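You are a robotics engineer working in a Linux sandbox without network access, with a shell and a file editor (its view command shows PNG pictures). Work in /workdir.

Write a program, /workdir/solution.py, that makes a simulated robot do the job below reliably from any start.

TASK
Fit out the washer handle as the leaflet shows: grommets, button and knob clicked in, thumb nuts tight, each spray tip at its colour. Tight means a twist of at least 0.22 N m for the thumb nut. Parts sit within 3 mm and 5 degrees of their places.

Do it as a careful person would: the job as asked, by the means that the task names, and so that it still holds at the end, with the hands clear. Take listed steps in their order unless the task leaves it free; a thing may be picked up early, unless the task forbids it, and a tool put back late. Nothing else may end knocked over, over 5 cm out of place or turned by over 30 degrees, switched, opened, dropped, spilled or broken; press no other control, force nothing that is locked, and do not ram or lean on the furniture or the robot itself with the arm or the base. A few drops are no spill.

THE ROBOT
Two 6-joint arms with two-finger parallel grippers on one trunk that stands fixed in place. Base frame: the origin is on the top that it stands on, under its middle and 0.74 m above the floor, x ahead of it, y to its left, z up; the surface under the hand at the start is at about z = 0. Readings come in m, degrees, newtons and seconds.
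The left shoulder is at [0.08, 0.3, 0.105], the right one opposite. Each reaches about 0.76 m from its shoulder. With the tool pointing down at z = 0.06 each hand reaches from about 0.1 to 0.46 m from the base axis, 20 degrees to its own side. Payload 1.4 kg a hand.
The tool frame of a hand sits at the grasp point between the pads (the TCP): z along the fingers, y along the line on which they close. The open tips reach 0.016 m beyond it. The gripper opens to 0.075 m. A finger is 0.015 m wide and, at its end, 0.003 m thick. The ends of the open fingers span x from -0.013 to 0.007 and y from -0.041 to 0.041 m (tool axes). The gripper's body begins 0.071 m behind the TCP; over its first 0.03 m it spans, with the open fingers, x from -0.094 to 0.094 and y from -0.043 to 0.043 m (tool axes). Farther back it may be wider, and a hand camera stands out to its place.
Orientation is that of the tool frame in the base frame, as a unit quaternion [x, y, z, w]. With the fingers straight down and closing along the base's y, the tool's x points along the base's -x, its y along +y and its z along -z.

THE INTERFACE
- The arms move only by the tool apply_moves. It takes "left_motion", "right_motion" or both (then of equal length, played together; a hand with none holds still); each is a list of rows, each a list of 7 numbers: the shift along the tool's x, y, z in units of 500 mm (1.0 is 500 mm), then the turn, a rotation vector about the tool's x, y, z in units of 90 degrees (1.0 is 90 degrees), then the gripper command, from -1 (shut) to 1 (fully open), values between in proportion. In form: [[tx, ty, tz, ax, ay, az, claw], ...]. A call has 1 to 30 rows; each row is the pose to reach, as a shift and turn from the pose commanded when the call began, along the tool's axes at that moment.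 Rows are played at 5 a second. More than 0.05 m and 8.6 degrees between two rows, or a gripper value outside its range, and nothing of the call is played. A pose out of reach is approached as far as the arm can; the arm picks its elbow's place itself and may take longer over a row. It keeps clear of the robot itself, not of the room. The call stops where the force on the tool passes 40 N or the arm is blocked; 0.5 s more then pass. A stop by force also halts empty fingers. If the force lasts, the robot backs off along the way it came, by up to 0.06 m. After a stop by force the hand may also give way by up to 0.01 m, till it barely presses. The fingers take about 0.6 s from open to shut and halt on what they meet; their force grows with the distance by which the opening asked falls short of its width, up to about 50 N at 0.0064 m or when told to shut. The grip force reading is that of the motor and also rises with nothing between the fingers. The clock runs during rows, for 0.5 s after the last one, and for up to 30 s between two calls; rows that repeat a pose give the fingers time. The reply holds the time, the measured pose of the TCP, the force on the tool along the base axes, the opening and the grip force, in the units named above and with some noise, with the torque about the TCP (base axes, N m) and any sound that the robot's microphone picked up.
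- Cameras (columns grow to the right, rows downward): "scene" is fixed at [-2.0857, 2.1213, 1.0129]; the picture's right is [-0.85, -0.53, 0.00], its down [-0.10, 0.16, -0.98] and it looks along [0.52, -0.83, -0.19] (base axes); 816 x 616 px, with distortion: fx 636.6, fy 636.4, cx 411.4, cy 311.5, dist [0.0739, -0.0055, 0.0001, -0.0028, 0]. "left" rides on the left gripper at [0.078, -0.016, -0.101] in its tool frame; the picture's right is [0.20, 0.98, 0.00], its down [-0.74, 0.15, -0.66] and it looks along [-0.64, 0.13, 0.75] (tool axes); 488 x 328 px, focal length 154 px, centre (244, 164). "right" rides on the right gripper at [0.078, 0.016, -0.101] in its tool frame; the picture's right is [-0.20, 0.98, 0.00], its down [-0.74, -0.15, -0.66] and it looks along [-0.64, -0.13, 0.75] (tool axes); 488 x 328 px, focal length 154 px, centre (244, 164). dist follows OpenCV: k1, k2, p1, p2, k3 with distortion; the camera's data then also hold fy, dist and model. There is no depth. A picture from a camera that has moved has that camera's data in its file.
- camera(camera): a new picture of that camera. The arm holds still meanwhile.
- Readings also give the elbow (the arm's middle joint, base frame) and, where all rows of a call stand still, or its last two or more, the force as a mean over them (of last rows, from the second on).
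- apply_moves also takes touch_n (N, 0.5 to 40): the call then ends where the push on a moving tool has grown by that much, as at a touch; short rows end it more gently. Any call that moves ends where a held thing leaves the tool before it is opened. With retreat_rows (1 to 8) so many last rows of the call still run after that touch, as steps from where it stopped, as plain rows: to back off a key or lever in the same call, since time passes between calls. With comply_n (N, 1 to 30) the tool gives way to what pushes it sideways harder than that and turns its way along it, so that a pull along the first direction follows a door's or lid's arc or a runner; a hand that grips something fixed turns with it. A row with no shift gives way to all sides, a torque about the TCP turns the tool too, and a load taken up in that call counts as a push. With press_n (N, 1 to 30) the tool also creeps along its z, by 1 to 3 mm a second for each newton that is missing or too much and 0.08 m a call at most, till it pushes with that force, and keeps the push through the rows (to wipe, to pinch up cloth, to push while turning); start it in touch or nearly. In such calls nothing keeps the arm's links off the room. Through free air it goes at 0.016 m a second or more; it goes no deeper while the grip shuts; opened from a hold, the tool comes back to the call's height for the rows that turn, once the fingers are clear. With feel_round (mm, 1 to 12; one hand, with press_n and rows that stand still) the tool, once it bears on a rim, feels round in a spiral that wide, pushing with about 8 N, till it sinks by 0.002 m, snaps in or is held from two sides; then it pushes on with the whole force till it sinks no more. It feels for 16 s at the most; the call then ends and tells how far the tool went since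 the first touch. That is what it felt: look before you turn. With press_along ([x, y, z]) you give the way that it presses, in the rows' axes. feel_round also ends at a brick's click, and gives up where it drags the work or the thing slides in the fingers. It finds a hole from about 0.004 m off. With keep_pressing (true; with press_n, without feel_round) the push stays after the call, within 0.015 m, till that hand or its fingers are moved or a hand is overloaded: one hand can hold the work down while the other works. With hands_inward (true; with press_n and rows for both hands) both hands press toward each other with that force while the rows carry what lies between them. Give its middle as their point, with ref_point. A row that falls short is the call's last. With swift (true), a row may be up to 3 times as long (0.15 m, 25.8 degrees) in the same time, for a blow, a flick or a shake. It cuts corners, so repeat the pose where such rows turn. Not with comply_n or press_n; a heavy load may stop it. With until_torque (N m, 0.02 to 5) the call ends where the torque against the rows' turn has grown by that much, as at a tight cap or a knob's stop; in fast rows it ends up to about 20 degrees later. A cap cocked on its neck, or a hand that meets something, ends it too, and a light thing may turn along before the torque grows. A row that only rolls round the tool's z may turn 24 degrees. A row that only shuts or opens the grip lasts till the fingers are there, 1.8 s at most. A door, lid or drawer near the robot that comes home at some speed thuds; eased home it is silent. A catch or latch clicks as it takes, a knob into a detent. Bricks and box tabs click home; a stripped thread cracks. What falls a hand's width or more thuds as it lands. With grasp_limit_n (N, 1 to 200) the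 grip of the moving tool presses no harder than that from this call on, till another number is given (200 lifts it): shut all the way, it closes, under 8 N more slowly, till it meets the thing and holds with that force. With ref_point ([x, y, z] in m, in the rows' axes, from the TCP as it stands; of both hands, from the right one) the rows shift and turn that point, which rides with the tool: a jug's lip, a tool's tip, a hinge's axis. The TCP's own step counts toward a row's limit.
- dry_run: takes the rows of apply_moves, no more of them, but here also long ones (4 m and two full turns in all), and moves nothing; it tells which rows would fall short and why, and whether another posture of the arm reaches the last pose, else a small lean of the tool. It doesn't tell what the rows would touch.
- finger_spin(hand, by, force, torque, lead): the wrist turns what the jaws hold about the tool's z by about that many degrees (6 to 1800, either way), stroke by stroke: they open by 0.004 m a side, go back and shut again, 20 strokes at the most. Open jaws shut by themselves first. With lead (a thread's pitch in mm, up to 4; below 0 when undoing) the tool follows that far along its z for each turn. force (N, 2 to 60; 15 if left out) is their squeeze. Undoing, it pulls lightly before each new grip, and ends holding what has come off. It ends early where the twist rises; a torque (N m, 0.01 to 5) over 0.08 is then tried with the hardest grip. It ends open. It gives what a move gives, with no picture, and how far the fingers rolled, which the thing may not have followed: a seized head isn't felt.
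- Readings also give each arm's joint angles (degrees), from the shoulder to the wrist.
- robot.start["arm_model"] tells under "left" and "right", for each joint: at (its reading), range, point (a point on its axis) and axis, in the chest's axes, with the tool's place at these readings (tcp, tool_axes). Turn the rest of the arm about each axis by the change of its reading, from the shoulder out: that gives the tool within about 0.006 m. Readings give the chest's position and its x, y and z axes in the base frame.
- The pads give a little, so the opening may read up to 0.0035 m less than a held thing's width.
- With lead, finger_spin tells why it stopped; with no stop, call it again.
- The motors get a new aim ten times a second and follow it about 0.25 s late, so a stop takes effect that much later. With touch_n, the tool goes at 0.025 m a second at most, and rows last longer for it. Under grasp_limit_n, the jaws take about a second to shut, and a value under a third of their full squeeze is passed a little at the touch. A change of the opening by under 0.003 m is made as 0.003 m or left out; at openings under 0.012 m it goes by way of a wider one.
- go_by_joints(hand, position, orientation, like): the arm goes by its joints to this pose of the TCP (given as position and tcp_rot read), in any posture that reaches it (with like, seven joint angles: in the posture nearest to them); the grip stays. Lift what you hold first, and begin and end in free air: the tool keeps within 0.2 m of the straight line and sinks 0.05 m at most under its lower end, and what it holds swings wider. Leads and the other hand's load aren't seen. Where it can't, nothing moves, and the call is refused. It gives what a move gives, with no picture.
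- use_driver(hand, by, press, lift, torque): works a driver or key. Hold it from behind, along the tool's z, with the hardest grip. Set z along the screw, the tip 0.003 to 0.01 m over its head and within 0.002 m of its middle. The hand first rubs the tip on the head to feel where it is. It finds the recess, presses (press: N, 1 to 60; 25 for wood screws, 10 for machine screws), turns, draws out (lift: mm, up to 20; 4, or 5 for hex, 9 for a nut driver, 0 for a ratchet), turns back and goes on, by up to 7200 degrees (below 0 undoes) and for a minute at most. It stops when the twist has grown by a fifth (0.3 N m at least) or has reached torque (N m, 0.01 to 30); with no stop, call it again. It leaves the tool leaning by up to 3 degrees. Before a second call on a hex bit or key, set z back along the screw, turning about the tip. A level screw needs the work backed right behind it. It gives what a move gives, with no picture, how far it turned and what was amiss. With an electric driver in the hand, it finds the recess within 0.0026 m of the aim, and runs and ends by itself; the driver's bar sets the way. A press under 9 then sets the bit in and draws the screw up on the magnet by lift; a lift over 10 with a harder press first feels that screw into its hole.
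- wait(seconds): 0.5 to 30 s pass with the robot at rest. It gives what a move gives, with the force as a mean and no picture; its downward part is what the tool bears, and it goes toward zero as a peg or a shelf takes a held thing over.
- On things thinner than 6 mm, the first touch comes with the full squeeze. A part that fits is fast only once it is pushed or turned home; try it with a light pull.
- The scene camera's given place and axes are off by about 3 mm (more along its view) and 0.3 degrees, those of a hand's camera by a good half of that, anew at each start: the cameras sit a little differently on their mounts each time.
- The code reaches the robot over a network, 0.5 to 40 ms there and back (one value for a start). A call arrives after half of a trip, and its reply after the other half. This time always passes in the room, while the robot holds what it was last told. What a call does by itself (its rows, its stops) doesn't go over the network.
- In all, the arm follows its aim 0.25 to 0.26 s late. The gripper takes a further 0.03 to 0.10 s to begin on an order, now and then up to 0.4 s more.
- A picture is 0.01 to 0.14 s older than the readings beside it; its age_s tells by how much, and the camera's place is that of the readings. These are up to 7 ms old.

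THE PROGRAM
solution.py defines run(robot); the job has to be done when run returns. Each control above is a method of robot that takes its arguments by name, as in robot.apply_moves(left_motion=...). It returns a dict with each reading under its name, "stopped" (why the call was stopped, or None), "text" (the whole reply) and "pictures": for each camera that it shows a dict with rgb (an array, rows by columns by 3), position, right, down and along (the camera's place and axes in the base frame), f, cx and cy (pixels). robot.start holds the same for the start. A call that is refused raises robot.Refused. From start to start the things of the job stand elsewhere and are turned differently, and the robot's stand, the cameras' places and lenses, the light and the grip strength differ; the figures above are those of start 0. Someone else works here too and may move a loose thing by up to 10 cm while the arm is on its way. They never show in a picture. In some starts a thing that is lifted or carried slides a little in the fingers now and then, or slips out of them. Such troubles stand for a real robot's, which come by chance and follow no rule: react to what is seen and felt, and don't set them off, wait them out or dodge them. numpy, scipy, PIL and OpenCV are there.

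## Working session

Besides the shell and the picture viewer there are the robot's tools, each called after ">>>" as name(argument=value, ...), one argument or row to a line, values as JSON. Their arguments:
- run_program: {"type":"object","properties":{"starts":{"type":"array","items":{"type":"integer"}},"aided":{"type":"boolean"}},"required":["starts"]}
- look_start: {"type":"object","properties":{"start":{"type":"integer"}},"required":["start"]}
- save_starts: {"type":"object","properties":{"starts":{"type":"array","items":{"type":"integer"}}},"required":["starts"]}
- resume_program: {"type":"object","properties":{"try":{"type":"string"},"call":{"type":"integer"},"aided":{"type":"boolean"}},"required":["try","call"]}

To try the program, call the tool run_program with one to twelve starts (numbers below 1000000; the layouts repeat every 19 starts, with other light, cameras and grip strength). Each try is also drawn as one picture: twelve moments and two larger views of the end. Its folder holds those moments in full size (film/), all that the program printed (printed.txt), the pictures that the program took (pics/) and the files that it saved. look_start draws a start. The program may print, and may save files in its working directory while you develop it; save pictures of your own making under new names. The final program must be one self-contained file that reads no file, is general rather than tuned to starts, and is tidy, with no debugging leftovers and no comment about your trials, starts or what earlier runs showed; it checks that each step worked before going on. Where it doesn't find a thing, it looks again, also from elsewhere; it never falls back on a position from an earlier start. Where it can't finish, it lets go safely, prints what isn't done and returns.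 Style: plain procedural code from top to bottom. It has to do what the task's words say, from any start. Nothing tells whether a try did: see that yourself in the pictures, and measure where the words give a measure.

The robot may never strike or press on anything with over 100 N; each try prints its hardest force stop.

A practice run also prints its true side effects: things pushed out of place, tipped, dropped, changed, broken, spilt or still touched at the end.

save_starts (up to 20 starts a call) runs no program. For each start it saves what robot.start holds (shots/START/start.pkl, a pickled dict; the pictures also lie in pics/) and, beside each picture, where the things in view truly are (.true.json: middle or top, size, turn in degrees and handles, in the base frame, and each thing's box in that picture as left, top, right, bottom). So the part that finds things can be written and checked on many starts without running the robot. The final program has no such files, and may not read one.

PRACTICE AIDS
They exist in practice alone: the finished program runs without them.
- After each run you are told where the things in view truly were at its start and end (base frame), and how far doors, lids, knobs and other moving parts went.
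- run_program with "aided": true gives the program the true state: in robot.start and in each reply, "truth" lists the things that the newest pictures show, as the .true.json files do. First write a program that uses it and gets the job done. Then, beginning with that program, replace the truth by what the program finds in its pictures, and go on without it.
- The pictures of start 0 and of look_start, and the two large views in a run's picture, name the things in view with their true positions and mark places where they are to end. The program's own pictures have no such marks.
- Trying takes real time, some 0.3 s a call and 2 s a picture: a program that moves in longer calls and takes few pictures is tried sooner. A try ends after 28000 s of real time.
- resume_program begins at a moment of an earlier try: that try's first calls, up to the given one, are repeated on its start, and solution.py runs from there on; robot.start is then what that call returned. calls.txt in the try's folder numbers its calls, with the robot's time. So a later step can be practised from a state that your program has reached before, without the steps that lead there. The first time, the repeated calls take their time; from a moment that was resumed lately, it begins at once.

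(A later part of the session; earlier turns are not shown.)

```bash
cd /workdir; cat src/p5_find.py src/p6_plan.py
```

```text
# ---------------------------------------------------------------- telling paints apart

# For each coloured paint: its hue and that hue's leeway in degrees, and the least saturation.
HUES = {RED: (27, 13, 0.55), YELLOW: (77, 14, 0.75), GREEN: (164, 17, 0.5), BLUE: (-106, 22, 0.35),
        ORANGE: (50, 10, 0.82), LIME: (122, 20, 0.5), BRASS: (82, 35, 0.25)}
# How much it tells against an edge that the same paint lies on its other side too.
DISTINCT = np.array([0.9, 0.9, 0.9, 0.0, 0.9, 0.7, 0.9, 0.5, 0.0, 0.5, 0.0, 0.0, 0.0], np.float32)
MAT_SPOTS = np.array([(x, y, BOARD_Z) for x in np.arange(-0.13, 0.17, 0.02) for y in np.arange(-0.42, 0.42, 0.02)
                      if abs(y) > 0.22])


def ramp(x, low, high):
    return np.clip((x - low) / (high - low), 0, 1)


def balance_colours(views):
    """Learn each camera's white from the grey mat."""
    for arm in job.arms:
        greys = []
        for view in [view for view in views if view.arm is arm]:
            pixels, depth = project(view, MAT_SPOTS)
            seen = in_sight(view, pixels, depth) & ~hidden(MAT_SPOTS, view.pose[:3, 3], FIXTURE)
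            if seen.sum() > 30:
                greys.append(np.median(sample(view.image, pixels[seen][None])[0], 0))
        arm.white = np.float32(np.median(greys, 0) if greys else [145] * 3)


def paint_maps(view):
    """One map for each paint of how like it each pixel is, stacked one under the other."""
    if view.maps is None:
        r, g, b = cv2.split(view.image / view.arm.white + np.float32(0.03))
        light = (r + g + b) / 3
        saturation, hue = cv2.cartToPolar((r - g) / light, ((r + g) / 2 - b) / light)
        maps, glare = np.ones((len(PAINTS), *light.shape), np.float32), 1 + 1.5 * ramp(light, 0.8, 1.4)
        for paint, (middle, leeway, least) in HUES.items():
            maps[paint] = ramp(np.abs(wrap(hue - middle * DEG)), 1.3 * leeway * DEG, 0.7 * leeway * DEG)
            maps[paint] *= ramp(saturation * glare, 0.7 * least, 1.15 * least) * ramp(light, 0.08, 0.16)
        maps[BLACK] = ramp(light, 0.68, 0.42) * ramp(saturation * light, 0.125, 0.065)
        maps[HOLE] = ramp(light, 0.8, 0.35)
        maps[WHITE] = maps[GREY] = ramp(saturation, 0.22, 0.11) * ramp(light, 0.2, 0.4)
        maps[STEEL] = ramp(saturation, 0.9, 0.5)
        view.maps = (maps * 255).astype(np.uint8).reshape(-1, light.shape[1])
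    return view.maps


def edge_merit(view, left, right, paints):
    """From 0 to 1, how much the pixels either side of edges (rows) look like the edges' paints."""
    maps = paint_maps(view)
    inside, outside = sample(view.image, left) / view.arm.white, sample(view.image, right) / view.arm.white
    level = (inside + outside) @ np.full(3, 1 / 6, np.float32) + 0.15
    darker = (outside - inside) @ np.full(3, 0.577, np.float32)
    contrast = np.where(paints[:, :1] == HOLE, darker, np.where(paints[:, 1:] == HOLE, -darker, norm(inside - outside)))
    merit = ramp(contrast / level, 0.04, 0.22)
    for here, there, paint, beside in ((left, right, *paints.T), (right, left, *paints.T[::-1])):
        offset = np.c_[0 * paint, paint * len(view.image)][:, None].astype(np.float32)
        merit = merit * sample(maps, here + offset) / 255
        merit = merit * (1 - (DISTINCT[paint] * (beside == OTHER))[:, None] * sample(maps, there + offset) / 255)
    return merit


# ---------------------------------------------------------------- fitting a part's pose


def drawn(view, edges, pose):
    """The pixels, normals and depths of a part's edges."""
    pixels, depth = project(view, apply(pose, edges[:, :3]))
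    along = unit(project(view, apply(pose, edges[:, :3] + 1e-4 * edges[:, 3:6]))[0] - pixels)
    return pixels, along[:, ::-1] * [1, -1], depth


def trace(view, kind, pose, covers, reach):
    """Search across a part's edges, as far as the reach in metres."""
    edges, paints = outline(view, kind, pose, covers)
    pixels, normals, depth = drawn(view, edges, pose)
    keep = in_sight(view, pixels, depth)
    if keep.sum() < 6:
        return None
    edges, paints, pixels, normals = edges[keep], paints[keep], pixels[keep], normals[keep]
    scale = view.f / np.median(depth[keep])
    reach = np.ceil(np.clip(reach * scale, 1.5, 9))
    offsets = np.arange(-reach - 1, reach + 1.01, 0.5)
    grid = pixels[:, None] + offsets[:, None] * normals[:, None]
    profile = sample(view.image, grid, cv2.INTER_CUBIC)
    slope, grid, offsets = norm(profile[:, 2:] - profile[:, :-2]), grid[:, 2:-2], offsets[2:-2]
    apart = np.clip(0.0014 * scale, 1.1, 2.0) * normals[:, None]
    merit = edge_merit(view, grid + apart, grid - apart, paints)
    left, mid, right = slope[:, :-2], slope[:, 1:-1], slope[:, 2:]
    score = (mid >= left) & (mid >= right)
    score = score * np.sqrt(mid) * merit * np.exp(-(offsets / reach) ** 2 * 0.8)
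    best = (np.arange(len(edges)), score.argmax(1))
    offset = offsets[best[1]] + 0.25 * (left - right)[best] / np.minimum((left - 2 * mid + right)[best], -1e-6)
    return Record(points=edges[:, :3], pixels=pixels + normals * offset[:, None], normals=normals, reach=reach,
                  scale=scale, merit=merit[best] * (score[best] > 0), paints=paints,
                  worth=np.where(paints[:, 0] == paints[:, 1], 0.4, 1.0) * np.where((paints == HOLE).any(1), 1.5, 1.0))


def fit_part(views, kind, pose, spread, covers=FIXTURE, reaches=(0.004, 0.0025, 0.0015, 0.001)):
    """Fit a pose, known within the spread, to pictures. Gives it with its share of matching edges.

    Each picture may be a little out of place, most of all along its line of sight.
    """
    middle, count, doubts = frame(kind.middle), 6 + 3 * len(views), [np.diag(np.square(spread))]
    start = pose = pose @ middle
    for view in views:
        sight = (pose[:3, 3] - view.pose[:3, 3]) * 0.0004 / kind.radius
        loose = 1e-5 if len(views) == 1 else 0.0006 if view.fitted else 0.0015
        doubts.append(np.outer(sight, sight) + np.eye(3) * loose ** 2)
    prior, slips = np.linalg.inv(block_diag(*doubts)), np.zeros((len(views), 3))
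    for reach in reaches:
        traces = [trace(view, kind, shifted(pose, slip) @ inverse(middle), covers, reach) for view, slip in zip(views, slips)]
        for _ in range(2):
            H, g, hits, total = prior.copy(), prior @ np.r_[step_between(pose, start), -slips.ravel()], 0.0, 0.0
            for k, (view, found) in enumerate(zip(views, traces)):
                if found:
                    points = apply(pose, found.points - kind.middle)
                    miss, gradient = edge_misses(view, points + slips[k], found.pixels, found.normals)
                    J = np.zeros((len(miss), count))
                    J[:, :3] = J[:, 6 + 3 * k:9 + 3 * k] = gradient
                    J[:, 3:6] = cross(points - pose[:3, 3], gradient)
                    weights = found.merit * found.worth / (1 + (miss / (0.33 * found.reach)) ** 2) / (0.4 * found.reach) ** 2
                    H, g = H + J.T @ (J * weights[:, None]), g + J.T @ (weights * miss)
                    close = np.exp(-(miss / (0.45 + 0.0005 * found.scale)) ** 2)
                    hits += np.sum(found.worth * ramp(found.merit, 0, 0.5) * close) * found.scale / 1000
                    total += found.worth.sum() * found.scale / 1000
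            step = np.linalg.solve(H, g)
            pose, slips = nudged(pose, step[:6]), slips + step[6:].reshape(-1, 3)
    return Record(kind=kind, pose=pose @ inverse(middle), share=hits / (total + 3), rank=hits / (total + 3), seen=total)


# ---------------------------------------------------------------- searching for parts

STANDING = np.r_[0.005, 0.005, 0.0008, 0.7 * DEG, 0.7 * DEG, 20 * DEG]
LYING = np.r_[0.005, 0.005, 0.003, 15 * DEG, 15 * DEG, 20 * DEG]


def middle_of(part):
    return apply(part.pose, part.kind.middle)


def tilt_of(pose):
    return np.arccos(np.clip(pose[2, 2], -1, 1))


def drop_height(points):
    """How far sets of points have to rise, or to sink, to rest on the bench or the fixture."""
    return (floor_under(points) - points[..., 2]).max(-1)


def postures(kind, upright):
    """Turns of a part in which it may lie about."""
    leaning = [] if kind.turns == 1 else [np.array([np.sin(a), 0, np.cos(a)]) for a in np.array([25, 48, 135]) * DEG]
    for up in [UP] if upright else kind.rests[1:] + leaning:
        count = 24 if kind.turns == 1 else 12 if abs(up[2]) < 0.99 else 36 // kind.turns // 3 * 6 if kind.turns else 1
        for k in range(count if kind.turns != 6 or abs(up[2]) < 0.99 else 2):
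            yield rot_z(2 * np.pi * k / count) @ aligning(up, UP)


def scan(views, kind, place, span, upright):
    """Try a part's outline in many poses round a place. Gives the best for each turn of it, best first."""
    pitch = 0.004 if kind.turns == 1 else 0.0025
    steps = np.arange(-np.ceil(span / pitch), np.ceil(span / pitch) + 1) * pitch
    shifts = np.array([(x, y, 0) for x in steps for y in steps if np.hypot(x, y) <= span + pitch / 2])
    rack = norm(place[:2] - rack_holes()).min() < span + 0.005 and kind in TIPS and upright
    results = []
    for axes in postures(kind, upright):
        pose = frame([*place[:2], 0], axes) @ frame(-kind.middle)
        if kind.turns == 1:
            shifts[:, 2] = floor_under(place + shifts) - apply(pose, kind.skin)[:, 2].min()
        else:
            shifts[:, 2] = drop_height(apply(pose, kind.skin[::2]) + shifts[:, None] * [1, 1, 0])
        if rack:
            shifts[norm((place + shifts)[:, None, :2] - rack_holes()).min(1) < 0.004, 2] -= 0.016
        typical, sums, counts = np.median(shifts[:, 2]) * UP, np.zeros(len(shifts)), np.full(len(shifts), 6.0)
        for view in views:
            edges, paints = outline(view, kind, shifted(pose, typical))
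            edges, paints = edges[::1 + len(edges) // 60], paints[::1 + len(edges) // 60]
            normals = drawn(view, edges, shifted(pose, typical))[1]
            pixels, depth = project(view, apply(pose, edges[:, :3])[:, None] + shifts)
            seen = in_sight(view, pixels, depth)
            apart = normals[:, None] * np.maximum(0.7 * pitch * view.f / np.maximum(depth[..., None], 0.03), 1.2)
            sums += np.sum(edge_merit(view, pixels + apart, pixels - apart, paints) * seen, 0)
            counts += seen.sum(0)
        best = np.argmax(sums / counts)
        results.append((sums[best] / counts[best], shifted(pose, shifts[best])))
    return sorted(results, key=lambda result: -result[0])


def views_of(place, radius, views, count=3):
    """The pictures that show a place best, and from different sides."""
    points, ranked = place + radius * np.vstack([np.eye(3), -np.eye(3)[:2], [0, 0, 0]]) * [1, 1, 0.5], []
    for view in views:
        pixels, depth = project(view, points)
        seen = (in_sight(view, pixels, depth) & ~hidden(points, view.pose[:3, 3], FIXTURE)).mean()
        if seen > 0.45:
            ranked.append([seen ** 2 / np.sqrt(depth[-1] * norm(place - view.pose[:3, 3])), view])
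    chosen = []
    while ranked and len(chosen) < count:
        chosen.append(ranked.pop(int(np.argmax([value for value, _ in ranked])))[1])
        for entry in ranked:
            entry[0] *= min(1, 0.5 + norm(unit(entry[1].pose[:3, 3] - place) - unit(chosen[-1].pose[:3, 3] - place)))
    return chosen


def identify(views, kinds, place, span, covers, enough=0.72):
    """The kind and pose that explain best what lies near a place."""
    fits = []
    for upright, kind in itertools.product((True, False), kinds):
        near = views_of(place, kind.radius, views)
        if not near or not upright and any(fit.share > enough for fit in fits):
            continue
        guesses = scan(near, kind, place, span + 0.015 * (kind.turns == 1), upright)[:2 if upright else 5]
        for pose in [pose for rough, pose in guesses if rough > 0.13]:
            flat = abs(pose[2, 2]) > 0.999
            fits.append(fit_part(near, kind, pose, STANDING if flat else LYING, covers))
            fits[-1].rank += 0.05 * flat + 0.02 * upright
            if flat and 0.2 < fits[-1].share < 0.85:
                fits.append(fit_part(near, kind, fits[-1].pose, LYING * [1, 1, 2, 1, 1, 1], covers,
                                     (0.006, 0.005, 0.004, 0.0025, 0.0015, 0.001)))
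    best = max(fits, key=lambda fit: fit.rank, default=None)
    if best and best.kind is KNOB:
        best.pose = knob_way_up(views_of(place, KNOB.radius, views), best.pose, covers)
    return best


def knob_way_up(views, pose, covers):
    """Only its hole tells the knob's ends apart."""
    poses, holes = [pose, pose @ frame(2 * KNOB.middle, rot_x(np.pi))], [[], []]
    for view, k in itertools.product(views, (0, 1)):
        found = trace(view, KNOB, poses[k], covers, 0.0015)
        holes[k] += list(found.merit[(found.paints == HOLE).any(1)]) if found else []
    seen = [np.sum(np.array(merits) - 0.45) for merits in holes]
    return poses[int(seen[1] > seen[0])]


def oddness(view):
    """Where grey and white pixels differ from their like nearby, as they don't on the bare mat."""
    grey = cv2.erode(np.split(paint_maps(view), len(PAINTS))[GREY], np.ones((3, 3), np.uint8)).astype(np.float32) / 255
    light = np.log(cv2.GaussianBlur((view.image / view.arm.white).mean(2), (0, 0), 0.7) + 0.1)
    weight, first, second = [cv2.GaussianBlur(grey * light ** k, (0, 0), 3) for k in range(3)]
    return ramp(np.sqrt(np.maximum(second * weight - first ** 2, 0)) / (weight + 0.15), 0.02, 0.08)


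def darkness(view):
    """Where a picture is darker than round about, as black parts are on the dark panel."""
    light = view.image.mean(2).astype(np.uint8)
    return ramp(cv2.GaussianBlur(light, (0, 0), 1.5) / (cv2.medianBlur(light, 61) + np.float32(1)), 0.92, 0.72)


def places_of(paint, views, spots, known):
    """Where the pictures agree that something of a paint lies, likeliest first."""
    votes, weights = np.zeros(len(spots)), np.full(len(spots), 0.25)
    for view in views:
        eye, (pixels, depth) = view.pose[:3, 3], project(view, spots)
        seen = np.flatnonzero(in_sight(view, pixels, depth) & (norm(spots - eye) < 0.45))
        seen = seen[~hidden(spots[seen], eye, FIXTURE + known, -0.001)]
        if len(seen):
            like = cv2.GaussianBlur(np.split(paint_maps(view), len(PAINTS))[paint], (0, 0), 2.0)
            like = sample(like, pixels[seen][:, None])[:, 0] / 255
            if paint in (WHITE, GREY):
                behind = eye + (spots[seen] - eye) * ((eye[2] - BOARD_Z) / (eye[2] - spots[seen, 2]))[:, None]
                on_mat = distance_to(BOARD, behind) < 0.004
                like = np.where(on_mat, sample(oddness(view), pixels[seen][:, None])[:, 0], like)
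            if paint == BLACK:
                behind = eye + (spots[seen] - eye) * ((eye[2] - PANEL_Z) / (eye[2] - spots[seen, 2]))[:, None]
                like *= np.where(distance_to(PANEL, behind) < 0.002, sample(darkness(view), pixels[seen][:, None])[:, 0], 1)
            weight = np.minimum(0.2 / norm(spots[seen] - eye), 1.5) ** 2
            votes[seen] += weight * like
            weights[seen] += weight
    votes, places = votes / weights, []
    while votes.max() > 0.3 and len(places) < 24:
        near = norm(spots[:, :2] - spots[votes.argmax(), :2]) < 0.014
        places.append(np.average(spots[near], 0, votes[near] ** 4))
        votes[norm(spots[:, :2] - places[-1][:2]) < 0.02] = 0
    return places


def solids_of(parts):
    return [solid for part in parts for solid in placed(part.kind.solids, part.pose)]


def others_of(part):
    return solids_of([other for other in job.parts if other.pose is not None and other is not part])


def overlaps(fit, others):
    return gap_of(apply(fit.pose, fit.kind.centre)[None], np.zeros(1), solids_of(others)) < 0.003 or any(
        norm(middle_of(fit) - middle_of(other)) < 0.012 for other in others)


def find_parts(views, regions):
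    """Search pictures for the missing parts within some regions."""
    spots = np.array([(x, y, z) for region in regions for x in np.arange(*region[:2], 0.006)
                      for y in np.arange(*region[2:], 0.006) for z in (0.009, 0.024)])
    spots[:, 2] += floor_under(spots)
    spots = spots[gap_of(spots[:, None], np.zeros(1), BACKDROP) > 0]
    wanted = [part for part in job.parts if part is not job.left.held and part is not job.right.held]
    for paint in (LIME, RED, BLUE, YELLOW, GREEN, ORANGE, BLACK, GREY, WHITE):
        kinds = [part.kind for part in wanted if part.pose is None
                 and (part.kind.paint == paint or part.kind is BUTTON and paint == RED)]
        known = [part for part in job.parts if part.pose is not None]
        covers, fits = solids_of(known), []
        for place in places_of(paint, views, spots, covers) if kinds else []:
            sure = [fit for fit in fits if fit.share > 0.66]
            if len(sure) >= len(kinds):
                break
            if gap_of(place[None], np.zeros(1), solids_of(sure)) > 0.01:
                fit = identify(views, list({kind.name: kind for kind in kinds}.values()), place, 0.009, FIXTURE + covers)
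                fits += [fit] if fit and fit.share > 0.4 and not overlaps(fit, known + sure) else []
        for fit in sorted(fits, key=lambda fit: -fit.rank):
            part = next((part for part in wanted if part.kind is fit.kind and part.pose is None), None)
            if part and not overlaps(fit, known):
                part.pose, part.last = fit.pose, None
                part.sure = fit.share > 0.62 and tilt_of(fit.pose) < 3 * DEG and fit.kind is not KNOB
                known.append(part)
# ---------------------------------------------------------------- ways to hold a part

# Where each kind may be gripped, in mm: the point, the line of closing, the width, the depth on the pads and a cost.
X, Y = (1, 0, 0), (0, 1, 0)
PLATE_HOLDS = [((x, 0, 4.5), Y, 32, 3, 1.0) for x in (-10, 15)]
HOLDS = {GROMMET.name: [((0, 0, 11.5), Y, 27, 3.5, 0)], NUT.name: [((0, 0, 11.5), Y, 29.6, 5.5, 0)],
         BUTTON.name: [((0, 0, 14), Y, 27, 3.5, 0)], KNOB.name: [((0, 0, 9), Y, 30, 6, 0)],
         CLEANER.name: [((0, 0, 29), Y, 15, 7, 0)],
         **{tip.name: [((0, 0, 24.5), Y, 20.6, 6, 0), ((0, 0, 8), Y, 11, 3.5, 1)] for tip in TIPS},
         HOOK.name: [((59, 0, 40), Y, 31.6, 12, 0), ((69, 8, 51.5), X, 30, 5, 1), ((69, -8, 51.5), X, 30, 5, 1)]
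         + PLATE_HOLDS,
         HOLDER.name: [((58, 0, 36), Y, 42.6, 12, 0), ((58, 17.4, 42), X, 10, 3.5, 1), ((58, -17.4, 42), X, 10, 3.5, 1)]
         + PLATE_HOLDS}
SPARE_WIDTH = 0.011
SLIM = TIPS + [CLEANER]


def grips_of(kind):
    """All poses in the tool frame in which a part can sit between the pads, with their widths and costs."""
    if not hasattr(kind, "grips"):
        grips = []
        for point, closing, width, depth, cost in HOLDS[kind.name]:
            depths = [(depth, 0.0)] + [(2.5, 0.6)] * (3.5 < depth < 10)
            for sign, angle, (depth, extra) in itertools.product((1, -1)[:1 + (kind.turns == 1)], range(0, 360, 8), depths):
                y = sign * np.array(closing, float)
                z = turn(y * angle * DEG) @ -UP
                axes = np.c_[cross(y, z), y, z]
                tool = frame(np.array(point) / 1000 - axes @ [0.001, 0, FINGER_END - depth / 1000], axes)
                hand = hand_balls(1, width / 1000 + 0.002)
                if gap_of(apply(tool, hand[:, :3]), hand[:, 3], kind.solids) > -0.0004:
                    grips.append((inverse(tool), width / 1000, cost + extra))
        kind.grips, kind.widths, kind.grip_costs = map(np.array, zip(*grips))
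    return kind.grips


def spun(pose, count):
    """A pose turned round the part's own axis in so many even steps."""
    return np.array([pose @ frame([0, 0, 0], rot_z(2 * np.pi * k / count)) for k in range(count)])


def tool_costs(arm, tools, widths, solids, strict):
    """How awkward each tool pose is to work in; infinite where it is out of reach or lacks room."""
    costs = np.full(len(tools), np.inf)
    lean, slant = np.arccos(np.clip(-tools[:, 2, 2], -1, 1)), np.abs(tools[:, 2, 1])
    ok = np.flatnonzero((lean < 65 * DEG) & (slant < 0.45))
    q = rough_joints(arm, tools[ok])
    spare = np.minimum(joint_room(q), joint_room(rough_joints(arm, shifted_up(tools[ok], 0.035))) + 2 * DEG)
    able = spare > (5 if strict else 0.5) * DEG
    ok, q, spare = ok[able], q[able], spare[able]
    costs[ok] = ((lean[ok] / (32 * DEG)) ** 2 + (slant[ok] / 0.25) ** 2 + 4 * DEG / spare + (q[:, 4] / (45 * DEG)) ** 2
                 + (q[:, 5] / (130 * DEG)) ** 2 + ramp(q[:, 2], -25 * DEG, -65 * DEG) ** 2 * 3)
    for failed in arm.failures:
        alike = (norm(tools[ok, :3, 3] - failed[:3, 3]) < 0.025) & (np.sum(tools[ok, :3, :3] * failed[:3, :3], (1, 2)) > 2.88)
        costs[ok] += 2 * alike
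    for width in np.unique(widths[ok]):
        some = ok[widths[ok] == width]
        gaps = room(arm, tools[some], width + SPARE_WIDTH, solids, limit=0.012, tips=0.004)
        costs[some] += np.where(gaps > (0.002 if strict else -0.002), (0.004 / np.maximum(gaps, 0.0015)) ** 2, np.inf)
    return costs


def shifted_up(poses, rise):
    return poses + rise * np.outer([0, 0, 1, 0], [0, 0, 0, 1])


def reach_table(arm, part, poses, strict=True):
    """The tool poses and costs for each pose of a part (rows) and each grip on it (columns), or the grip it is held in."""
    if arm.held is part:
        grips, widths = arm.grip[None], np.array([round(arm.width, 3)])
    else:
        grips, widths = grips_of(part.kind), part.kind.widths
    tools = poses[:, None] @ np.linalg.inv(grips)[None]
    costs = tool_costs(arm, tools.reshape(-1, 4, 4), np.tile(widths, len(poses)), surroundings(arm, part), strict)
    return tools, costs.reshape(tools.shape[:2])


def pick_poses(kind, pose):
    """A part's pose in all the turns round its axis that look the same."""
    return spun(pose, kind.turns) if kind.turns else spun(frame(pose[:3, 3], levelled(pose[:3, :3])), 24)


def levelled(axes):
    """Axes turned round their own z until their y is level."""
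    return axes @ rot_z(np.arctan2(axes[2, 1], axes[2, 0]) if abs(axes[2, 2]) < 0.995 else 0)


def seat_poses(part):
    return spun(part.seat, 1 if part.kind.turns == 1 else 36)


def seat_costs(arm, part, strict=True):
    """The costs of fitting a part in each turn of its seat, where a leaning tool counts double."""
    tools, costs = reach_table(arm, part, shifted_up(seat_poses(part), 0.002), strict)
    return costs + (np.arccos(np.clip(-tools[..., 2, 2], -1, 1)) / (32 * DEG)) ** 2


def stations(part):
    """Free flat places to set a part down at: one handy for each arm and one for both."""
    spots = np.array([(x, y, 0.0) for x in np.arange(-0.2, 0.15, 0.012) for y in np.arange(-0.42, 0.43, 0.012)])
    rim = circle(0, 0, 0, part.kind.radius + 0.012, 0.008)[:, :3]
    floors = floor_under(spots[:, None] + rim)
    spots[:, 2] = floor_under(spots)
    spots = spots[(floors == spots[:, 2:]).all(1) & (spots[:, 2] < BOARD_Z + 0.001)]
    solids = [solid for solid in surroundings(job.left, part) if solid is not BENCH and solid is not BOARD]
    gaps = gap_of((spots + 0.02 * UP)[:, None], np.zeros(1), solids, 0.12) - part.kind.radius
    far = [np.abs(norm(spots - apply(base_frame(arm.model), [0.06, 0.3 * arm.side, 0])) - 0.35) for arm in job.arms]
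    crowding = np.where(gaps > 0.022, np.maximum(0.07 - gaps, 0) * 3, np.inf) + 0.03 * (spots[:, 2] < BOARD_Z)
    return [spots[k] for k in {np.argmin(way + crowding) for way in (*far, np.maximum(*far))}]


def landing(kind, tilt):
    """The tilt, in whole degrees, in which a turned part comes to rest if it is let go at another."""
    angles = np.arange(181) * DEG
    heights = -((kind.skin - kind.centre) @ [np.sin(angles), 0 * angles, np.cos(angles)]).min(0)
    tilt = int(np.clip(tilt, 0, 180))
    for _ in range(60):
        first = max(tilt - 4, 0)
        tilt = first + int(heights[first:tilt + 5].argmin())
    return tilt


def releases(kind, pose):
    """The ways up in which a part may be let go, each with the way up in which it then comes to rest."""
    if kind.turns == 1:
        return [(up, up) for up in kind.rests if up[2] == 1 or abs(up[2]) < 0.55 and tilt_of(pose) > 100 * DEG]
    pairs = {(tilt, landing(kind, tilt)) for tilt in range(0, 181, 12)
             if abs(landing(kind, tilt + 9) - landing(kind, tilt - 9)) < 25}
    pairs |= {(rest, rest) for _, rest in pairs}
    return [[rot_y(tilt * DEG) @ UP for tilt in pair] for pair in sorted(pairs) if pair[1] > 0 or kind not in SLIM]


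def standing_at(kind, spot, axes):
    pose = frame(spot, axes) @ frame(-kind.middle)
    return shifted(pose, (spot[2] - apply(pose, kind.skin)[:, 2].min()) * UP)


def stopovers(part, origin):
    """Poses in which a part may be let go on its way. Those that end in the same rest have the same state."""
    kind, options = part.kind, []
    for (n, spot), (up, rest), yaw in itertools.product(enumerate(stations(part)), releases(kind, origin), range(0, 360, 30)):
        pose, end = [standing_at(kind, spot, rot_z(yaw * DEG) @ aligning(way, UP)) for way in (up, rest)]
        options.append(Record(pose=pose, rest=end, depth=0.0, cost=(norm(up - rest) / 0.55) ** 2,
                              state=(n, *rest.round(2), yaw * (kind.turns == 1 or abs(rest[2]) < 0.99))))
    for n, hole in enumerate(rack_holes() if kind in SLIM else []):
        depth = kind.solids[-2 if kind in TIPS else 1].low[2]
        pose = frame([*hole, RACK_Z - depth])
        if gap_of(apply(pose, kind.middle)[None], np.zeros(1), others_of(part)) > 0.02:
            options += [Record(pose=T, rest=T, depth=depth, cost=0.0, state=("rack", n)) for T in spun(pose, 12)]
    return options


def turns_at(kind, pose):
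    """The turns of a part round its axis that a grip planned for a stopover can have."""
    return spun(pose, 1 if kind.turns == 1 else 2)


def plan_move(part, strict=True):
    """The cheapest way to bring a part to its seat. Gives the first leg: arm, grip, tool pose and where to."""
    kind = part.kind
    picks = [reach_table(arm, part, pick_poses(kind, part.pose), strict) for arm in job.arms]
    starts = np.array([costs.min(0) + kind.grip_costs + 0.2 * arm.parked for arm, (_, costs) in zip(job.arms, picks)])
    seats = np.array([seat_costs(arm, part, strict).min(0) for arm in job.arms])
    totals, chosen = starts + seats, []
    options = stopovers(part, part.pose) if totals.min() > 5.5 and np.isfinite(starts.min()) else []
    if options:
        poses = np.array([turns_at(kind, option.pose) for option in options])
        tables = np.array([reach_table(arm, part, poses.reshape(-1, 4, 4))[1].reshape(*poses.shape[:2], -1).min(1)
                           for arm in job.arms])
        costs, names = np.array([option.cost for option in options]), [option.state for option in options]
        states, ends = np.array([names.index(name) for name in names]), seats
        for _ in range(3):
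            onward = np.full(len(options), np.inf)
            np.minimum.at(onward, states, np.where(costs < 1e-6, (tables + kind.grip_costs + ends[:, None]).min((0, 2)), np.inf))
            legs = tables + (onward[states] + costs + 3)[:, None]
            ends = np.minimum(seats, legs.min(1))
        legs = legs + starts[:, None]
        if legs.min() < totals.min():
            best = np.unravel_index(legs.argmin(), legs.shape)[1]
            totals, chosen = legs[:, best], [option for option in options if option.state == options[best].state]
    if not np.isfinite(totals.min()):
        return plan_move(part, False) if strict else None
    side, grip = np.unravel_index(totals.argmin(), totals.shape)
    tools, costs = picks[side]
    return Record(arm=job.arms[side], tool=tools[costs[:, grip].argmin(), grip], grip=kind.grips[grip],
                  width=kind.widths[grip], stopovers=chosen, cost=totals.min() + 10 * (not strict))


def make_parts():
    """The parts in the leaflet's order, each with its seat."""
    seats = [(GROMMET, hole, -0.007) for hole in TIP_HOLES]
    seats += [(BUTTON, BUTTON_HOLE, -0.01), (KNOB, SPINDLE, 0.001), (HOOK, (STUD_X, STUD_Y), 0.0),
              (HOLDER, (STUD_X, -STUD_Y), 0.0), (NUT, (STUD_X, STUD_Y), 0.0078), (NUT, (STUD_X, -STUD_Y), 0.0078)]
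    seats += [(tip, hole, -0.008) for tip, hole in zip(TIPS, TIP_HOLES)] + [(CLEANER, CLEANER_HOLE, -0.0177)]
    return [Record(kind=kind, seat=frame([*place, PANEL_Z + height]), pose=None, last=None, origin=None,
                   sure=False, pushes=0, turned=0.0, fitted=False)
            for kind, place, height in seats]
```

```bash
cd /workdir; cat src/p7_work.py
```

```text
# ---------------------------------------------------------------- keeping track of the loose parts

# Regions of the bench, each as x from, x to, y from, y to.
BESIDE_HANDLE = [(-0.23, 0.25, 0.2, 0.53), (-0.23, 0.25, -0.51, -0.2)]
ROUND_HANDLE = [(-0.25, 0.22, -0.2, 0.2)]
OUTSKIRTS = [(-0.33, 0.33, 0.53, 0.66), (-0.33, 0.2, -0.66, -0.51), (-0.33, -0.23, -0.53, 0.53), (0.25, 0.33, 0.2, 0.53)]


def drift_in(views):
    """The shift and turn on the bench by which the work frame would fit the panel, as pictures show it."""
    leeway = np.diag(np.array([0.004, 0.004, 1.5 * DEG]) ** 2)
    H, g = np.linalg.inv(leeway), np.zeros(3)
    for view in views:
        expected, J = view.pose, np.eye(6)[:, [0, 1, 5]]
        J[:3, 2] = cross(UP, expected[:3, 3])
        weight, hits, share = fit_camera(view, expected, view.doubt + J @ leeway @ J.T, (14, 9, 6, 4, 3, 2, 1.5), PANEL_EDGES)
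        if hits > 60 and share > 0.5:
            weight = weight @ np.linalg.inv(np.eye(6) + view.doubt @ weight)
            H, g = H + J.T @ weight @ J, g + J.T @ weight @ step_between(expected, view.pose)
    x, y, angle = np.linalg.solve(H, g)
    return frame([x, y, 0], rot_z(angle))


def realign():
    """The handle lies loose on its board. Measure how far it has been pushed, and move the work frame with it."""
    job.shaken, views = False, []
    for middle in (0.06, 0, -0.06):
        marks = np.array([(x, middle + y, PANEL_Z) for x in (-0.04, LABEL_X, 0.06) for y in (-0.05, 0, 0.05)])
        _, arm, pose = best_view(job.arms, marks, lambda arm, poses, seen: np.minimum(seen, 1).sum(1), (0.14, 0.2))
        if pose is not None and use(arm) and travel(arm, pose):
            views.append(snapshot(arm))
    drift = drift_in(views)
    note("realign", len(views), drift[:2, 3] * 1e3, "%.2f" % (drift[1, 0] / DEG), end=True)
    job.board = drift @ job.board
    for arm in job.arms:
        for model in (arm.model, arm.mean):
            base = drift @ base_frame(model)
            model[BASE] = np.r_[base[:3, 3], turn_of(base[:3, :3])]
        arm.sightings = [(q, lag, torque, drift @ seen, weight) for q, lag, torque, seen, weight in arm.sightings]
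        arm.fix = np.eye(4)
    for part in job.parts:
        if part.pose is not None and not in_seat(part):
            part.pose = drift @ part.pose


def lose(part):
    part.last, part.pose, part.fitted = middle_of(part), None, False


def refit(part, views):
    """Fit a loose part to new pictures, starting from where it was."""
    spread = STANDING if tilt_of(part.pose) < 3 * DEG else LYING * [0.6, 0.6, 0.4, 0.4, 0.4, 0.5]
    return fit_part(views, part.kind, part.pose, spread, FIXTURE + others_of(part))


def take_stock(regions, first_views=()):
    """Look over some regions, forget the parts that are gone from their places and find the missing ones."""
    job.unexplored = [box(*region, 0, 0.075) for region in regions]
    views = [*first_views] + [view for region in regions for view in survey(spots_in(region[:2], region[2:]))]
    job.unexplored = []
    if first_views:
        balance_colours(views)
    for part in job.parts:
        near = part.pose is not None and not part.fitted and views_of(middle_of(part), part.kind.radius, views)
        if near and not in_seat(part):
            fit = refit(part, near)
            if fit.seen > 30 and fit.share < 0.3:
                lose(part)
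    find_parts(views, regions)
    note("stock", len(views), "missing", [part.kind.name for part in job.parts if part.pose is None], end=True)


def search_near(place):
    x, y = np.clip(place[:2], [-0.2, -0.55], [0.15, 0.55])
    take_stock([(x - 0.125, x + 0.125, y - 0.125, y + 0.125)])


def close_views(place, radius):
    """Two pictures of a place from close by and from different sides."""
    targets, views = place + circle(0, 0, 0, radius, 1)[::2, :3], []

    def merit(arm, poses, seen):
        ways = unit((poses @ arm.mount)[:, :3, 3] - place)
        apart = [norm(ways - unit(view.pose[:3, 3] - place)) / 0.8 for view in views]
        return seen.mean(1) * (seen > 0).mean(1) * np.min(apart + [np.ones(len(ways))], 0)

    for _ in range(4):
        view = len(views) < 2 and look_from(*best_view(job.arms, targets, merit, (0.12, 0.2))[1:])
        views += [view] if view else []
    return views


def examine(part):
    """Make sure from close by how a loose part lies."""
    place, kind = middle_of(part), part.kind
    views, covers = close_views(place, kind.radius), FIXTURE + others_of(part)
    part.sure = True
    if views:
        fits = [identify(views, [kind], place, 0.012, covers, 0.8)] + [refit(part, views)] * (kind is not KNOB)
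        fit = max(filter(None, fits), key=lambda fit: fit.rank, default=None)
        note("examine", kind.name, *(["%.2f" % fit.share, middle_of(fit) * 1e3, "t%.0f" % (tilt_of(fit.pose) / DEG)] if fit else []), view=views[-1], tag="exam", fit=fit and (kind.name, fit.pose), end=True)
        if fit and fit.share > 0.42:
            part.pose = fit.pose
        else:
            lose(part)


# ---------------------------------------------------------------- picking up and setting down

# How far a part may be from where it is thought to be: when just gripped, when carried, and after a slip.
GRIPPED = np.r_[0.0015, 0.0015, 0.0004, [2.5 * DEG] * 3]
CARRIED = np.r_[0.0004, 0.0004, 0.0008, [1 * DEG] * 3]
SLID = np.r_[0.0004, 0.0004, 0.002, [1.5 * DEG] * 3]
SWUNG = np.r_[0.0004, 0.0004, 0.002, [4.5 * DEG] * 3]
# A grommet stays round only in a very light grip.
RUBBER_OPENING = 0.0234
# Where to aim in turn until a part enters: in mm away from the camera and across its view.
ENTRY_SEARCH = [(0, 0), (-1, 0), (0.8, 0), (-0.4, 0.9), (-0.4, -0.9), (-2, 0), (1.8, 0), (0, 0)]


def held_pose(arm):
    return tool_pose(arm) @ arm.grip


def fit_held(view, kind, tool, grip, covers):
    """Fit a held part to a picture. Where it doesn't sit as it did, try the ways in which it may have slipped."""
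    fits = [fit_part([view], kind, tool @ grip, CARRIED, covers)]
    moved = norm(middle_of(fits[0]) - apply(tool @ grip, kind.middle)) > 0.0015
    for pitch, slide in itertools.product((0, -14, 14), (-0.003, 0.003, -0.007)):
        if pitch == 0 and moved or max(fit.share for fit in fits) < (0.35 if pitch else 0.55):
            swing = frame([0, 0, 0.011], rot_y(pitch * DEG)) @ frame([0, 0, -0.011])
            start = shifted(tool @ swing @ grip, slide * UP)
            fits.append(fit_part([view], kind, start, SWUNG if pitch else SLID, covers))
            fits[-1].rank -= (0.02 if moved else 0.12) + 0.012 * abs(pitch)
    return max(fits, key=lambda fit: fit.rank)


def see_in_hand(arm, learn=True):
    """Take a picture and measure how the held part sits between the pads. Gives whether it is there."""
    if arm.held is None:
        return False
    part, view = arm.held, look(arm, learn)
    tool = tool_pose(arm)
    fit = fit_held(view, part.kind, tool, arm.first_grip, FIXTURE + others_of(part))
    slip = step_between(tool @ arm.first_grip @ frame(part.kind.middle), fit.pose @ frame(part.kind.middle))
    slipped = norm(slip[:3]) > 0.002 or norm(slip[3:]) > 6 * DEG
    note("hand %.2f" % fit.share, *[slip[:3] * 1e3, "%.0f" % (norm(slip[3:]) / DEG)] * int(slipped or norm(slip[:3]) > 0.0006), *["SLIP"] * int(slipped), view=view, tag="hand", fit=(part.kind.name, fit.pose))
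    if fit.share > 0.3:
        arm.grip = inverse(tool) @ fit.pose
        arm.first_grip = arm.grip if slipped and fit.share > 0.5 else arm.first_grip
    elif part.kind is GROMMET:
        # The jaws stand where they were told to, so only the picture tells that a grommet is gone.
        note("GONE")
        part.last = tool[:3, 3] if part.last is None else part.last
        let_go(arm)
    return arm.held is not None


def jaws(arm, opening):
    """Set the jaws with the arm relaxed, so that it neither drags the part nor jumps when it lets go."""
    play(arm, [arm.q] * 2, opening)


def back_off(arm, rise=0.04):
    return move_straight(arm, shifted(tool_pose(arm), rise * UP))


def let_go(arm):
    arm.held = None
    play(arm, [arm.q] * 2)
    set_grip(arm, arm.width + SPARE_WIDTH + 0.002)
    back_off(arm)


def pick_up(part, move):
    """Look at a part once more from close by, grip it and lift it. Gives whether it is in the hand."""
    arm, kind = move.arm, part.kind
    arm.failures.append(move.tool)
    if not use(arm) or not travel(arm, shifted(move.tool, 0.04 * UP), move.width + SPARE_WIDTH + 0.003):
        note("NO WAY to pick")
        return False
    view = look(arm)
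    fit = refit(part, [view])
    note("pick", kind.name, arm.name, "%.1f" % move.cost, "lean%.0f" % (np.arccos(-move.tool[2, 2]) / DEG), "%.2f" % fit.share, (middle_of(fit) - middle_of(part)) * 1e3, view=view, tag="pick", fit=(kind.name, fit.pose))
    if fit.share < 0.4 and fit.seen > 20:
        part.sure = False
        examine(part)
        return False
    turned = fit.pose[:3, :3] @ part.pose[:3, :3].T if kind.turns else aligning(part.pose[:3, 2], fit.pose[:3, 2])
    tool = frame(middle_of(fit), turned) @ frame(-middle_of(part)) @ move.tool
    part.pose = fit.pose
    if approach(arm, tool):
        settle(arm, tool, tries=8)
    miss = step_between(tool, tool_pose(arm))[:3]
    there = norm(miss[:2]) < 0.004 and -0.0045 < miss[2] < 0.0025
    note("e", miss * 1e3)
    if there:
        jaws(arm, RUBBER_OPENING if kind is GROMMET else 0.0)
        note("w%.1f" % (arm.width * 1e3))
    if not there or abs(arm.width - move.width) > 0.006:
        set_grip(arm, move.width + SPARE_WIDTH)
        back_off(arm)
        part.sure = False
        return False
    view = look(arm, False)
    grip = inverse(tool_pose(arm)) @ tool @ move.grip
    grip = shifted(grip, [0, (apply(move.grip, kind.centre) - apply(grip, kind.centre))[1], 0])
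    fit = fit_part([view], kind, tool_pose(arm) @ grip, GRIPPED, FIXTURE + others_of(part))
    note("grip %.2f" % fit.share, (middle_of(fit) - apply(tool_pose(arm) @ grip, kind.middle)) * 1e3, view=view, tag="grip", fit=(kind.name, fit.pose))
    arm.grip = arm.first_grip = inverse(tool_pose(arm)) @ fit.pose if fit.share > 0.4 else grip
    arm.held, part.origin, part.pose, part.last = part, part.pose, None, None
    back_off(arm, 0.035)
    if kind is GROMMET and not see_in_hand(arm):
        part.pose, part.last, part.sure = part.origin, None, False
    if arm.held:
        arm.failures.pop()
    return arm.held is part


def lower(arm, point, height):
    """Bring a point of the tool to a height with the shoulder alone, so that nothing else slips."""
    return adjust(arm, touchdown(arm, point, height)[0] - arm.q)


def enter(arm, seat, depth):
    """Line the held part up over its hole or post and lower it until it has entered."""
    kind, entry = arm.held.kind, shifted(seat, depth * UP)
    keyed = kind.turns == 1
    enough = 0.0025 if kind is GROMMET else 0.0033 if keyed or kind is NUT else 0.0048
    if not travel(arm, poses_of(arm, [over(arm, entry @ inverse(arm.grip), 0.01)])[0]):
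        note("NO WAY to enter")
        return False
    searched, unsettled = 0, 0
    while searched < len(ENTRY_SEARCH) and unsettled < 5 and see_in_hand(arm):
        sight = entry[:3, 3] - (tool_pose(arm) @ arm.mount)[:3, 3]
        aim = shifted(entry, rot_z(np.arctan2(sight[1], sight[0])) @ [*ENTRY_SEARCH[searched], 0] / 1000)
        off = settle(arm, aim @ inverse(arm.grip), arm.grip[:3, 3], 0.007, 0.0003, 0.003, 2 * DEG, 0.5 * DEG * keyed, 8)
        if off > 0.001:
            note("OFF %.1f" % (off * 1e3))
            unsettled += 1
            if unsettled % 2 == 0:
                back_off(arm, 0.006)
            continue
        lower(arm, arm.grip[:3, 3], entry[2, 3] - 2.3 * enough)
        see_in_hand(arm, False)
        note("enter", (held_pose(arm)[:3, 3] - entry[:3, 3]) * 1e3, "t%.1f" % (tilt_of(held_pose(arm)) / DEG))
        if kind is not GROMMET and arm.held and 0.0008 < entry[2, 3] - held_pose(arm)[2, 3] < enough:
            play(arm, [pushing(arm, shifted(tool_pose(arm), -0.002 * UP), 6, entry[:3, 3])] * 2)
            see_in_hand(arm, False)
            note("urged", (held_pose(arm)[:3, 3] - entry[:3, 3]) * 1e3)
        if not arm.held or held_pose(arm)[2, 3] < entry[2, 3] - enough:
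            return arm.held is not None
        searched += 1
        lower(arm, arm.grip[:3, 3], entry[2, 3] + 0.008)
    job.shaken = True
    return False


def set_down(arm, options):
    """Let the held part go in the handiest of some stopovers. Gives whether that worked."""
    part = arm.held
    poses = np.array([turns_at(part.kind, option.pose) for option in options])
    costs = reach_table(arm, part, shifted_up(poses.reshape(-1, 4, 4), 0.002), False)[1].reshape(poses.shape[:2])
    k, n = np.unravel_index(np.argmin(costs + [[option.cost] for option in options]), costs.shape)
    option, pose = options[k], poses[k, n]
    note("down", *option.state[:2] if option.state else "O", pose[:3, 3] * 1e3, "t%.0f" % (tilt_of(pose) / DEG), "%.1f" % costs[k, n])
    if not np.isfinite(costs[k, n]):
        return False
    if option.depth:
        there = enter(arm, pose, option.depth)
    else:
        there = travel(arm, shifted(pose, 0.025 * UP) @ inverse(arm.grip))
        see_in_hand(arm)
    if not there or not arm.held:
        arm.failures.append(pose @ inverse(arm.grip))
        return False
    approach(arm, pose @ inverse(arm.grip))
    if held_pose(arm)[2, 3] > pose[2, 3] + 0.0015:
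        lower(arm, arm.grip[:3, 3], pose[2, 3])
    let_go(arm)
    part.pose, part.sure = option.rest @ inverse(option.pose) @ pose, option.cost == 0 and tilt_of(pose) < DEG
    return True


def put_aside(arm):
    """Free the hand of its part: at a stopover, where the part came from, or else as it hangs."""
    for attempt in range(5):
        if arm.held:
            kind, origin = arm.held.kind, shifted(arm.held.origin, 0.002 * UP)
            options = [option for option in stopovers(arm.held, origin)
                       if option.rest[2, 2] > -0.9 and not (attempt and option.depth)]
            for option in options:
                option.cost += 6 * (option.rest[2, 2] < 0.9)
            options += [Record(pose=T, rest=T, depth=0.0, cost=8.0, state=None) for T in pick_poses(kind, origin)]
            for spot, heading, pitch in itertools.product(stations(arm.held), range(0, 360, 30), (0, 20)):
                T = standing_at(kind, spot, tool_axes(heading * DEG, pitch * DEG) @ arm.grip[:3, :3])
                options.append(Record(pose=T, rest=T, depth=0.0, cost=14.0, state=None))
            set_down(arm, options)
    if arm.held:
        part = arm.held
        back_off(arm, drop_height(apply(held_pose(arm), part.kind.skin)) + 0.001)
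        part.last = held_pose(arm)[:3, 3]
        let_go(arm)


# ---------------------------------------------------------------- fitting

CLICKING = [GROMMET, BUTTON, KNOB]
NUT_TRAVEL = 0.006


def entry_depth(part):
    """How far a part still has to sink when it first meets its hole or its post."""
    kind = part.kind
    if kind.turns == 1 or kind is NUT:
        return PANEL_Z + 0.021 - part.seat[2, 3]
    return 0.011 if kind is KNOB else 0.016 if kind in TIPS else PANEL_Z - part.seat[2, 3]


def in_seat(part):
    """Whether a part stands in its hole or on its post, if not yet all the way down."""
    off = part.pose[:3, 3] - part.seat[:3, 3]
    turned = part.kind.turns == 1 and part.pose[0, 0] < np.cos(5 * DEG)
    return norm(off[:2]) < 0.003 and off[2] < entry_depth(part) - 0.0015 and tilt_of(part.pose) < 9 * DEG and not turned


def see_in_seat(part, views):
    """Fit a part to pictures of its seat. Gives how far above the seat it is, or None if it isn't in it."""
    if not views:
        return None
    slack = 0.0007 if part.kind.turns == 1 else 0.00025
    spread, covers = np.r_[slack, slack, 0.003, 2 * DEG, 2 * DEG, 15 * DEG], FIXTURE + others_of(part)
    starts = [shifted(part.seat, rise * UP) for rise in np.arange(0, entry_depth(part) + 0.002, 0.004)]
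    starts += [start @ frame([0, 0, 0], rot_z(30 * DEG)) for start in starts if part.kind is NUT]
    fit = max((fit_part(views, part.kind, start, spread, covers) for start in starts), key=lambda fit: fit.share)
    rise = fit.pose[2, 3] - part.seat[2, 3]
    note("seen%d %.2f" % (len(views), fit.share), (fit.pose[:3, 3] - part.seat[:3, 3]) * 1e3, "t%.0f" % (tilt_of(fit.pose) / DEG), view=views[0], tag="done", fit=(part.kind.name, fit.pose))
    if fit.share < 0.33 or rise < -0.003 or not in_seat(Record(kind=part.kind, pose=fit.pose, seat=part.seat)):
        return None
    part.pose = fit.pose
    return rise


def check_seat(part, views, limit=0.0018):
    """As see_in_seat, but with a second look from elsewhere unless the part shows to be down to the limit."""
    rise = see_in_seat(part, views)
    if rise is None or rise > limit:
        rise = see_in_seat(part, close_views(apply(part.seat, part.kind.middle), part.kind.radius))
    return rise


def snapped():
    return [word for word in job.heard if word in ("snap", "pop")][-1:] == ["snap"]


def press(arm, tool, point, forces):
    """Push down harder and harder until something snaps home, then ease off."""
    for force in forces:
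        if snapped() or not play(arm, [pushing(arm, tool, force, point)] * 2):
            break
        note("%d:%.1f" % (force, (tool_pose(arm)[2, 3] - tool[2, 3]) * 1e3))
        if force == forces[0]:
            tool = shifted(tool, np.clip(tool_pose(arm)[2, 3] - tool[2, 3], -0.003, 0.008) * UP)
    play(arm, [joints_for(arm, tool)] * 2)
    note(*job.heard)


def insert(arm):
    """Put the held part into its seat, press it and let it go. Gives whether it went in."""
    part, kind = arm.held, arm.held.kind
    costs = seat_costs(arm, part, False)
    seat = seat_poses(part)[costs.argmin()]
    if not np.isfinite(costs.min()) or not enter(arm, seat, entry_depth(part)):
        arm.failures.append(seat @ inverse(arm.grip))
        note("NOT ENTERED %.1f" % costs.min())
        return False
    seat = shifted(seat, (NUT_TRAVEL if kind is NUT else 0.002 if kind is GROMMET else 0) * UP)
    forces = (4, 9, 13, 17) if kind is KNOB else (4, 8) if kind in TIPS else (2,) if kind is GROMMET else (4,)
    for twist in np.array([0, 1.5, -1.5, 3, -3, 5, -5]) * DEG:
        tool = seat @ frame([0, 0, 0], rot_z(twist)) @ inverse(arm.grip)
        if twist:
            move_straight(arm, shifted(tool, 0.013 * UP), 0.004)
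            settle(arm, shifted(tool, 0.013 * UP), arm.grip[:3, 3], across=0.001, height=0.003, yaw=0.4 * DEG)
        move_straight(arm, tool, 0.004)
        press(arm, tool, apply(held_pose(arm), kind.centre), forces)
        if kind.turns != 1 or not see_in_hand(arm) or apply(held_pose(arm), [0.03, 0, 0])[2] < seat[2, 3] + 0.004:
            break
    part.pose, part.last = seat, None
    let_go(arm)
    return True


def push_home(part):
    """Press a part down in its seat with the fingertips."""
    top, rise = apply(part.seat, part.kind.height * UP), max(part.pose[2, 3] - part.seat[2, 3], 0)
    turns = [tool_axes(heading * DEG, pitch * DEG) for heading in range(0, 360, 15) for pitch in (-12, 0, 12, 24, 36)]
    tools = np.array([frame(top + 0.008 * UP - axes @ [0.0005, 0, 0.008], axes) for axes in turns])
    width = 0.015 if part.kind is GROMMET else 0.004
    costs = np.array([tool_costs(arm, tools, np.full(len(tools), width - SPARE_WIDTH), surroundings(arm, part), True)
                      + arm.parked for arm in job.arms])
    side, k = np.unravel_index(costs.argmin(), costs.shape)
    arm, tool = job.arms[side], tools[k]
    arm.failures.append(tool)
    if np.isfinite(costs.min()) and use(arm) and travel(arm, shifted(tool, (0.014 + rise) * UP), width):
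        look(arm)
        if settle(arm, tool, (0, 0, FINGER_END), 0.01 + rise, 0.0008, 0.004) < 0.003:
            lower(arm, (0, 0, 0), tool[2, 3])
            note("push")
            press(arm, tool, top, (5, 11, 16, 20, 24, 28)[:5 + part.pushes] if part.kind in CLICKING else (4, 8, 12))
        back_off(arm)
    part.pushes += 1
    if snapped():
        arm.failures.pop()


# ---------------------------------------------------------------- turning a thumb nut

NUT_OPENING, THREAD_PITCH, FREE_TURNS, TIGHT_TWIST = 0.046, 0.001, 5.1, 0.38


def turning_tool(part, heading, rise):
    """The tool on a nut, leaning so that the wrist stands over the stud and the fingers clear the bracket."""
    axes = tool_axes(heading, np.arctan2(*-HAND_LINK[::2]))
    return frame(part.seat[:3, 3] + (rise + 0.012) * UP - axes @ [0, 0, 0.011], axes)


def plan_strokes(part):
    """The arm, the heading at which each stroke begins and the stroke's length, a multiple of the nut's lobes."""
    headings, plans = np.arange(0, -480, -10) * DEG, []
    tools = np.array([turning_tool(part, heading, 0.0) for heading in headings])
    for arm in job.arms:
        solids = surroundings(arm, part)
        costs = tool_costs(arm, tools, np.full(len(tools), NUT_OPENING - SPARE_WIDTH), solids, True) + arm.parked
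        costs[room(arm, tools, NUT_OPENING, solids, tips=0.006) < 0.006] = np.inf
        plans += [(costs[k:k + count + 1].max() + 18 / count, arm, headings[k], count * 10 * DEG)
                  for k in range(36) for count in (6, 12)]
    return min(plans, key=lambda plan: plan[0])


def twist_of(arm):
    """The clockwise twist that the wrist puts on what it holds, from how far it trails its aim."""
    return (-step_between(chain(arm.side, arm.q)[2], chain(arm.side, arm.aim)[2])[5] - 0.9 * DEG) * STIFFNESS[5]


def stroke(arm, part, heading, length, rise, twists):
    """Turn the held nut clockwise, in smaller steps as it nears its seat and once it bites.

    Gives by how much the twist has grown over that of the free nut, or None if the arm was stopped.
    """
    angle, free, grown = 0.0, np.median(twists) if len(twists) > 5 else 0.0, [0.0, 0.0]
    stride = length if part.turned + length < FREE_TURNS * 2 * np.pi else 20 * DEG
    while angle < length - 1e-6 and min(grown[-2:]) < TIGHT_TWIST:
        step = min(stride if grown[-1] < 0.14 else 4 * DEG, length - angle)
        angles = np.linspace(angle, angle + step, 2 + int(step / (7.6 * DEG)))[1:]
        part.turned += step
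        if not follow(arm, [turning_tool(part, heading - a, rise) for a in angles]):
            return None
        twists.append(twist_of(arm))
        angle, grown = angle + step, grown + [twists[-1] - free]
    note("%.2f" % grown[-1])
    return min(grown[-2:])


def tighten(part):
    """Run a nut down its stud, stroke by stroke. Gives whether it came tight."""
    cost, arm, heading, length = plan_strokes(part)
    rise, twist, twists = max(NUT_TRAVEL - THREAD_PITCH * part.turned / (2 * np.pi), 0), None, []
    note("strokes", arm.name, "%.1f %.0f %.0f" % (cost, heading / DEG, length / DEG))
    start = turning_tool(part, heading, rise)
    if np.isfinite(cost) and use(arm) and travel(arm, shifted(start, 0.03 * UP), NUT_OPENING):
        look(arm)
        approach(arm, start)
        for count in range(int(9 * 2 * np.pi / length)):
            if settle(arm, turning_tool(part, heading, rise), across=0.003, height=0.003) > 0.005:
                break
            jaws(arm, 0.0)
            twist = stroke(arm, part, heading, length, rise, twists) if arm.width > 0.026 else None
            jaws(arm, NUT_OPENING)
            if twist is None or twist >= TIGHT_TWIST:
                break
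            if count % 4 == 3:
                look(arm, False)
            rise = max(rise - THREAD_PITCH * length / (2 * np.pi), 0)
            if not follow(arm, [turning_tool(part, heading - a, rise) for a in np.arange(length, -1e-6, -7.5 * DEG)[1:]]):
                break
        back_off(arm)
        job.shaken = True
        note("free %.2f" % np.median(twists or [0]))
    if twist is None or twist < TIGHT_TWIST:
        arm.failures.append(turning_tool(part, heading - length / 2, 0.0))
        return False
    return True
```

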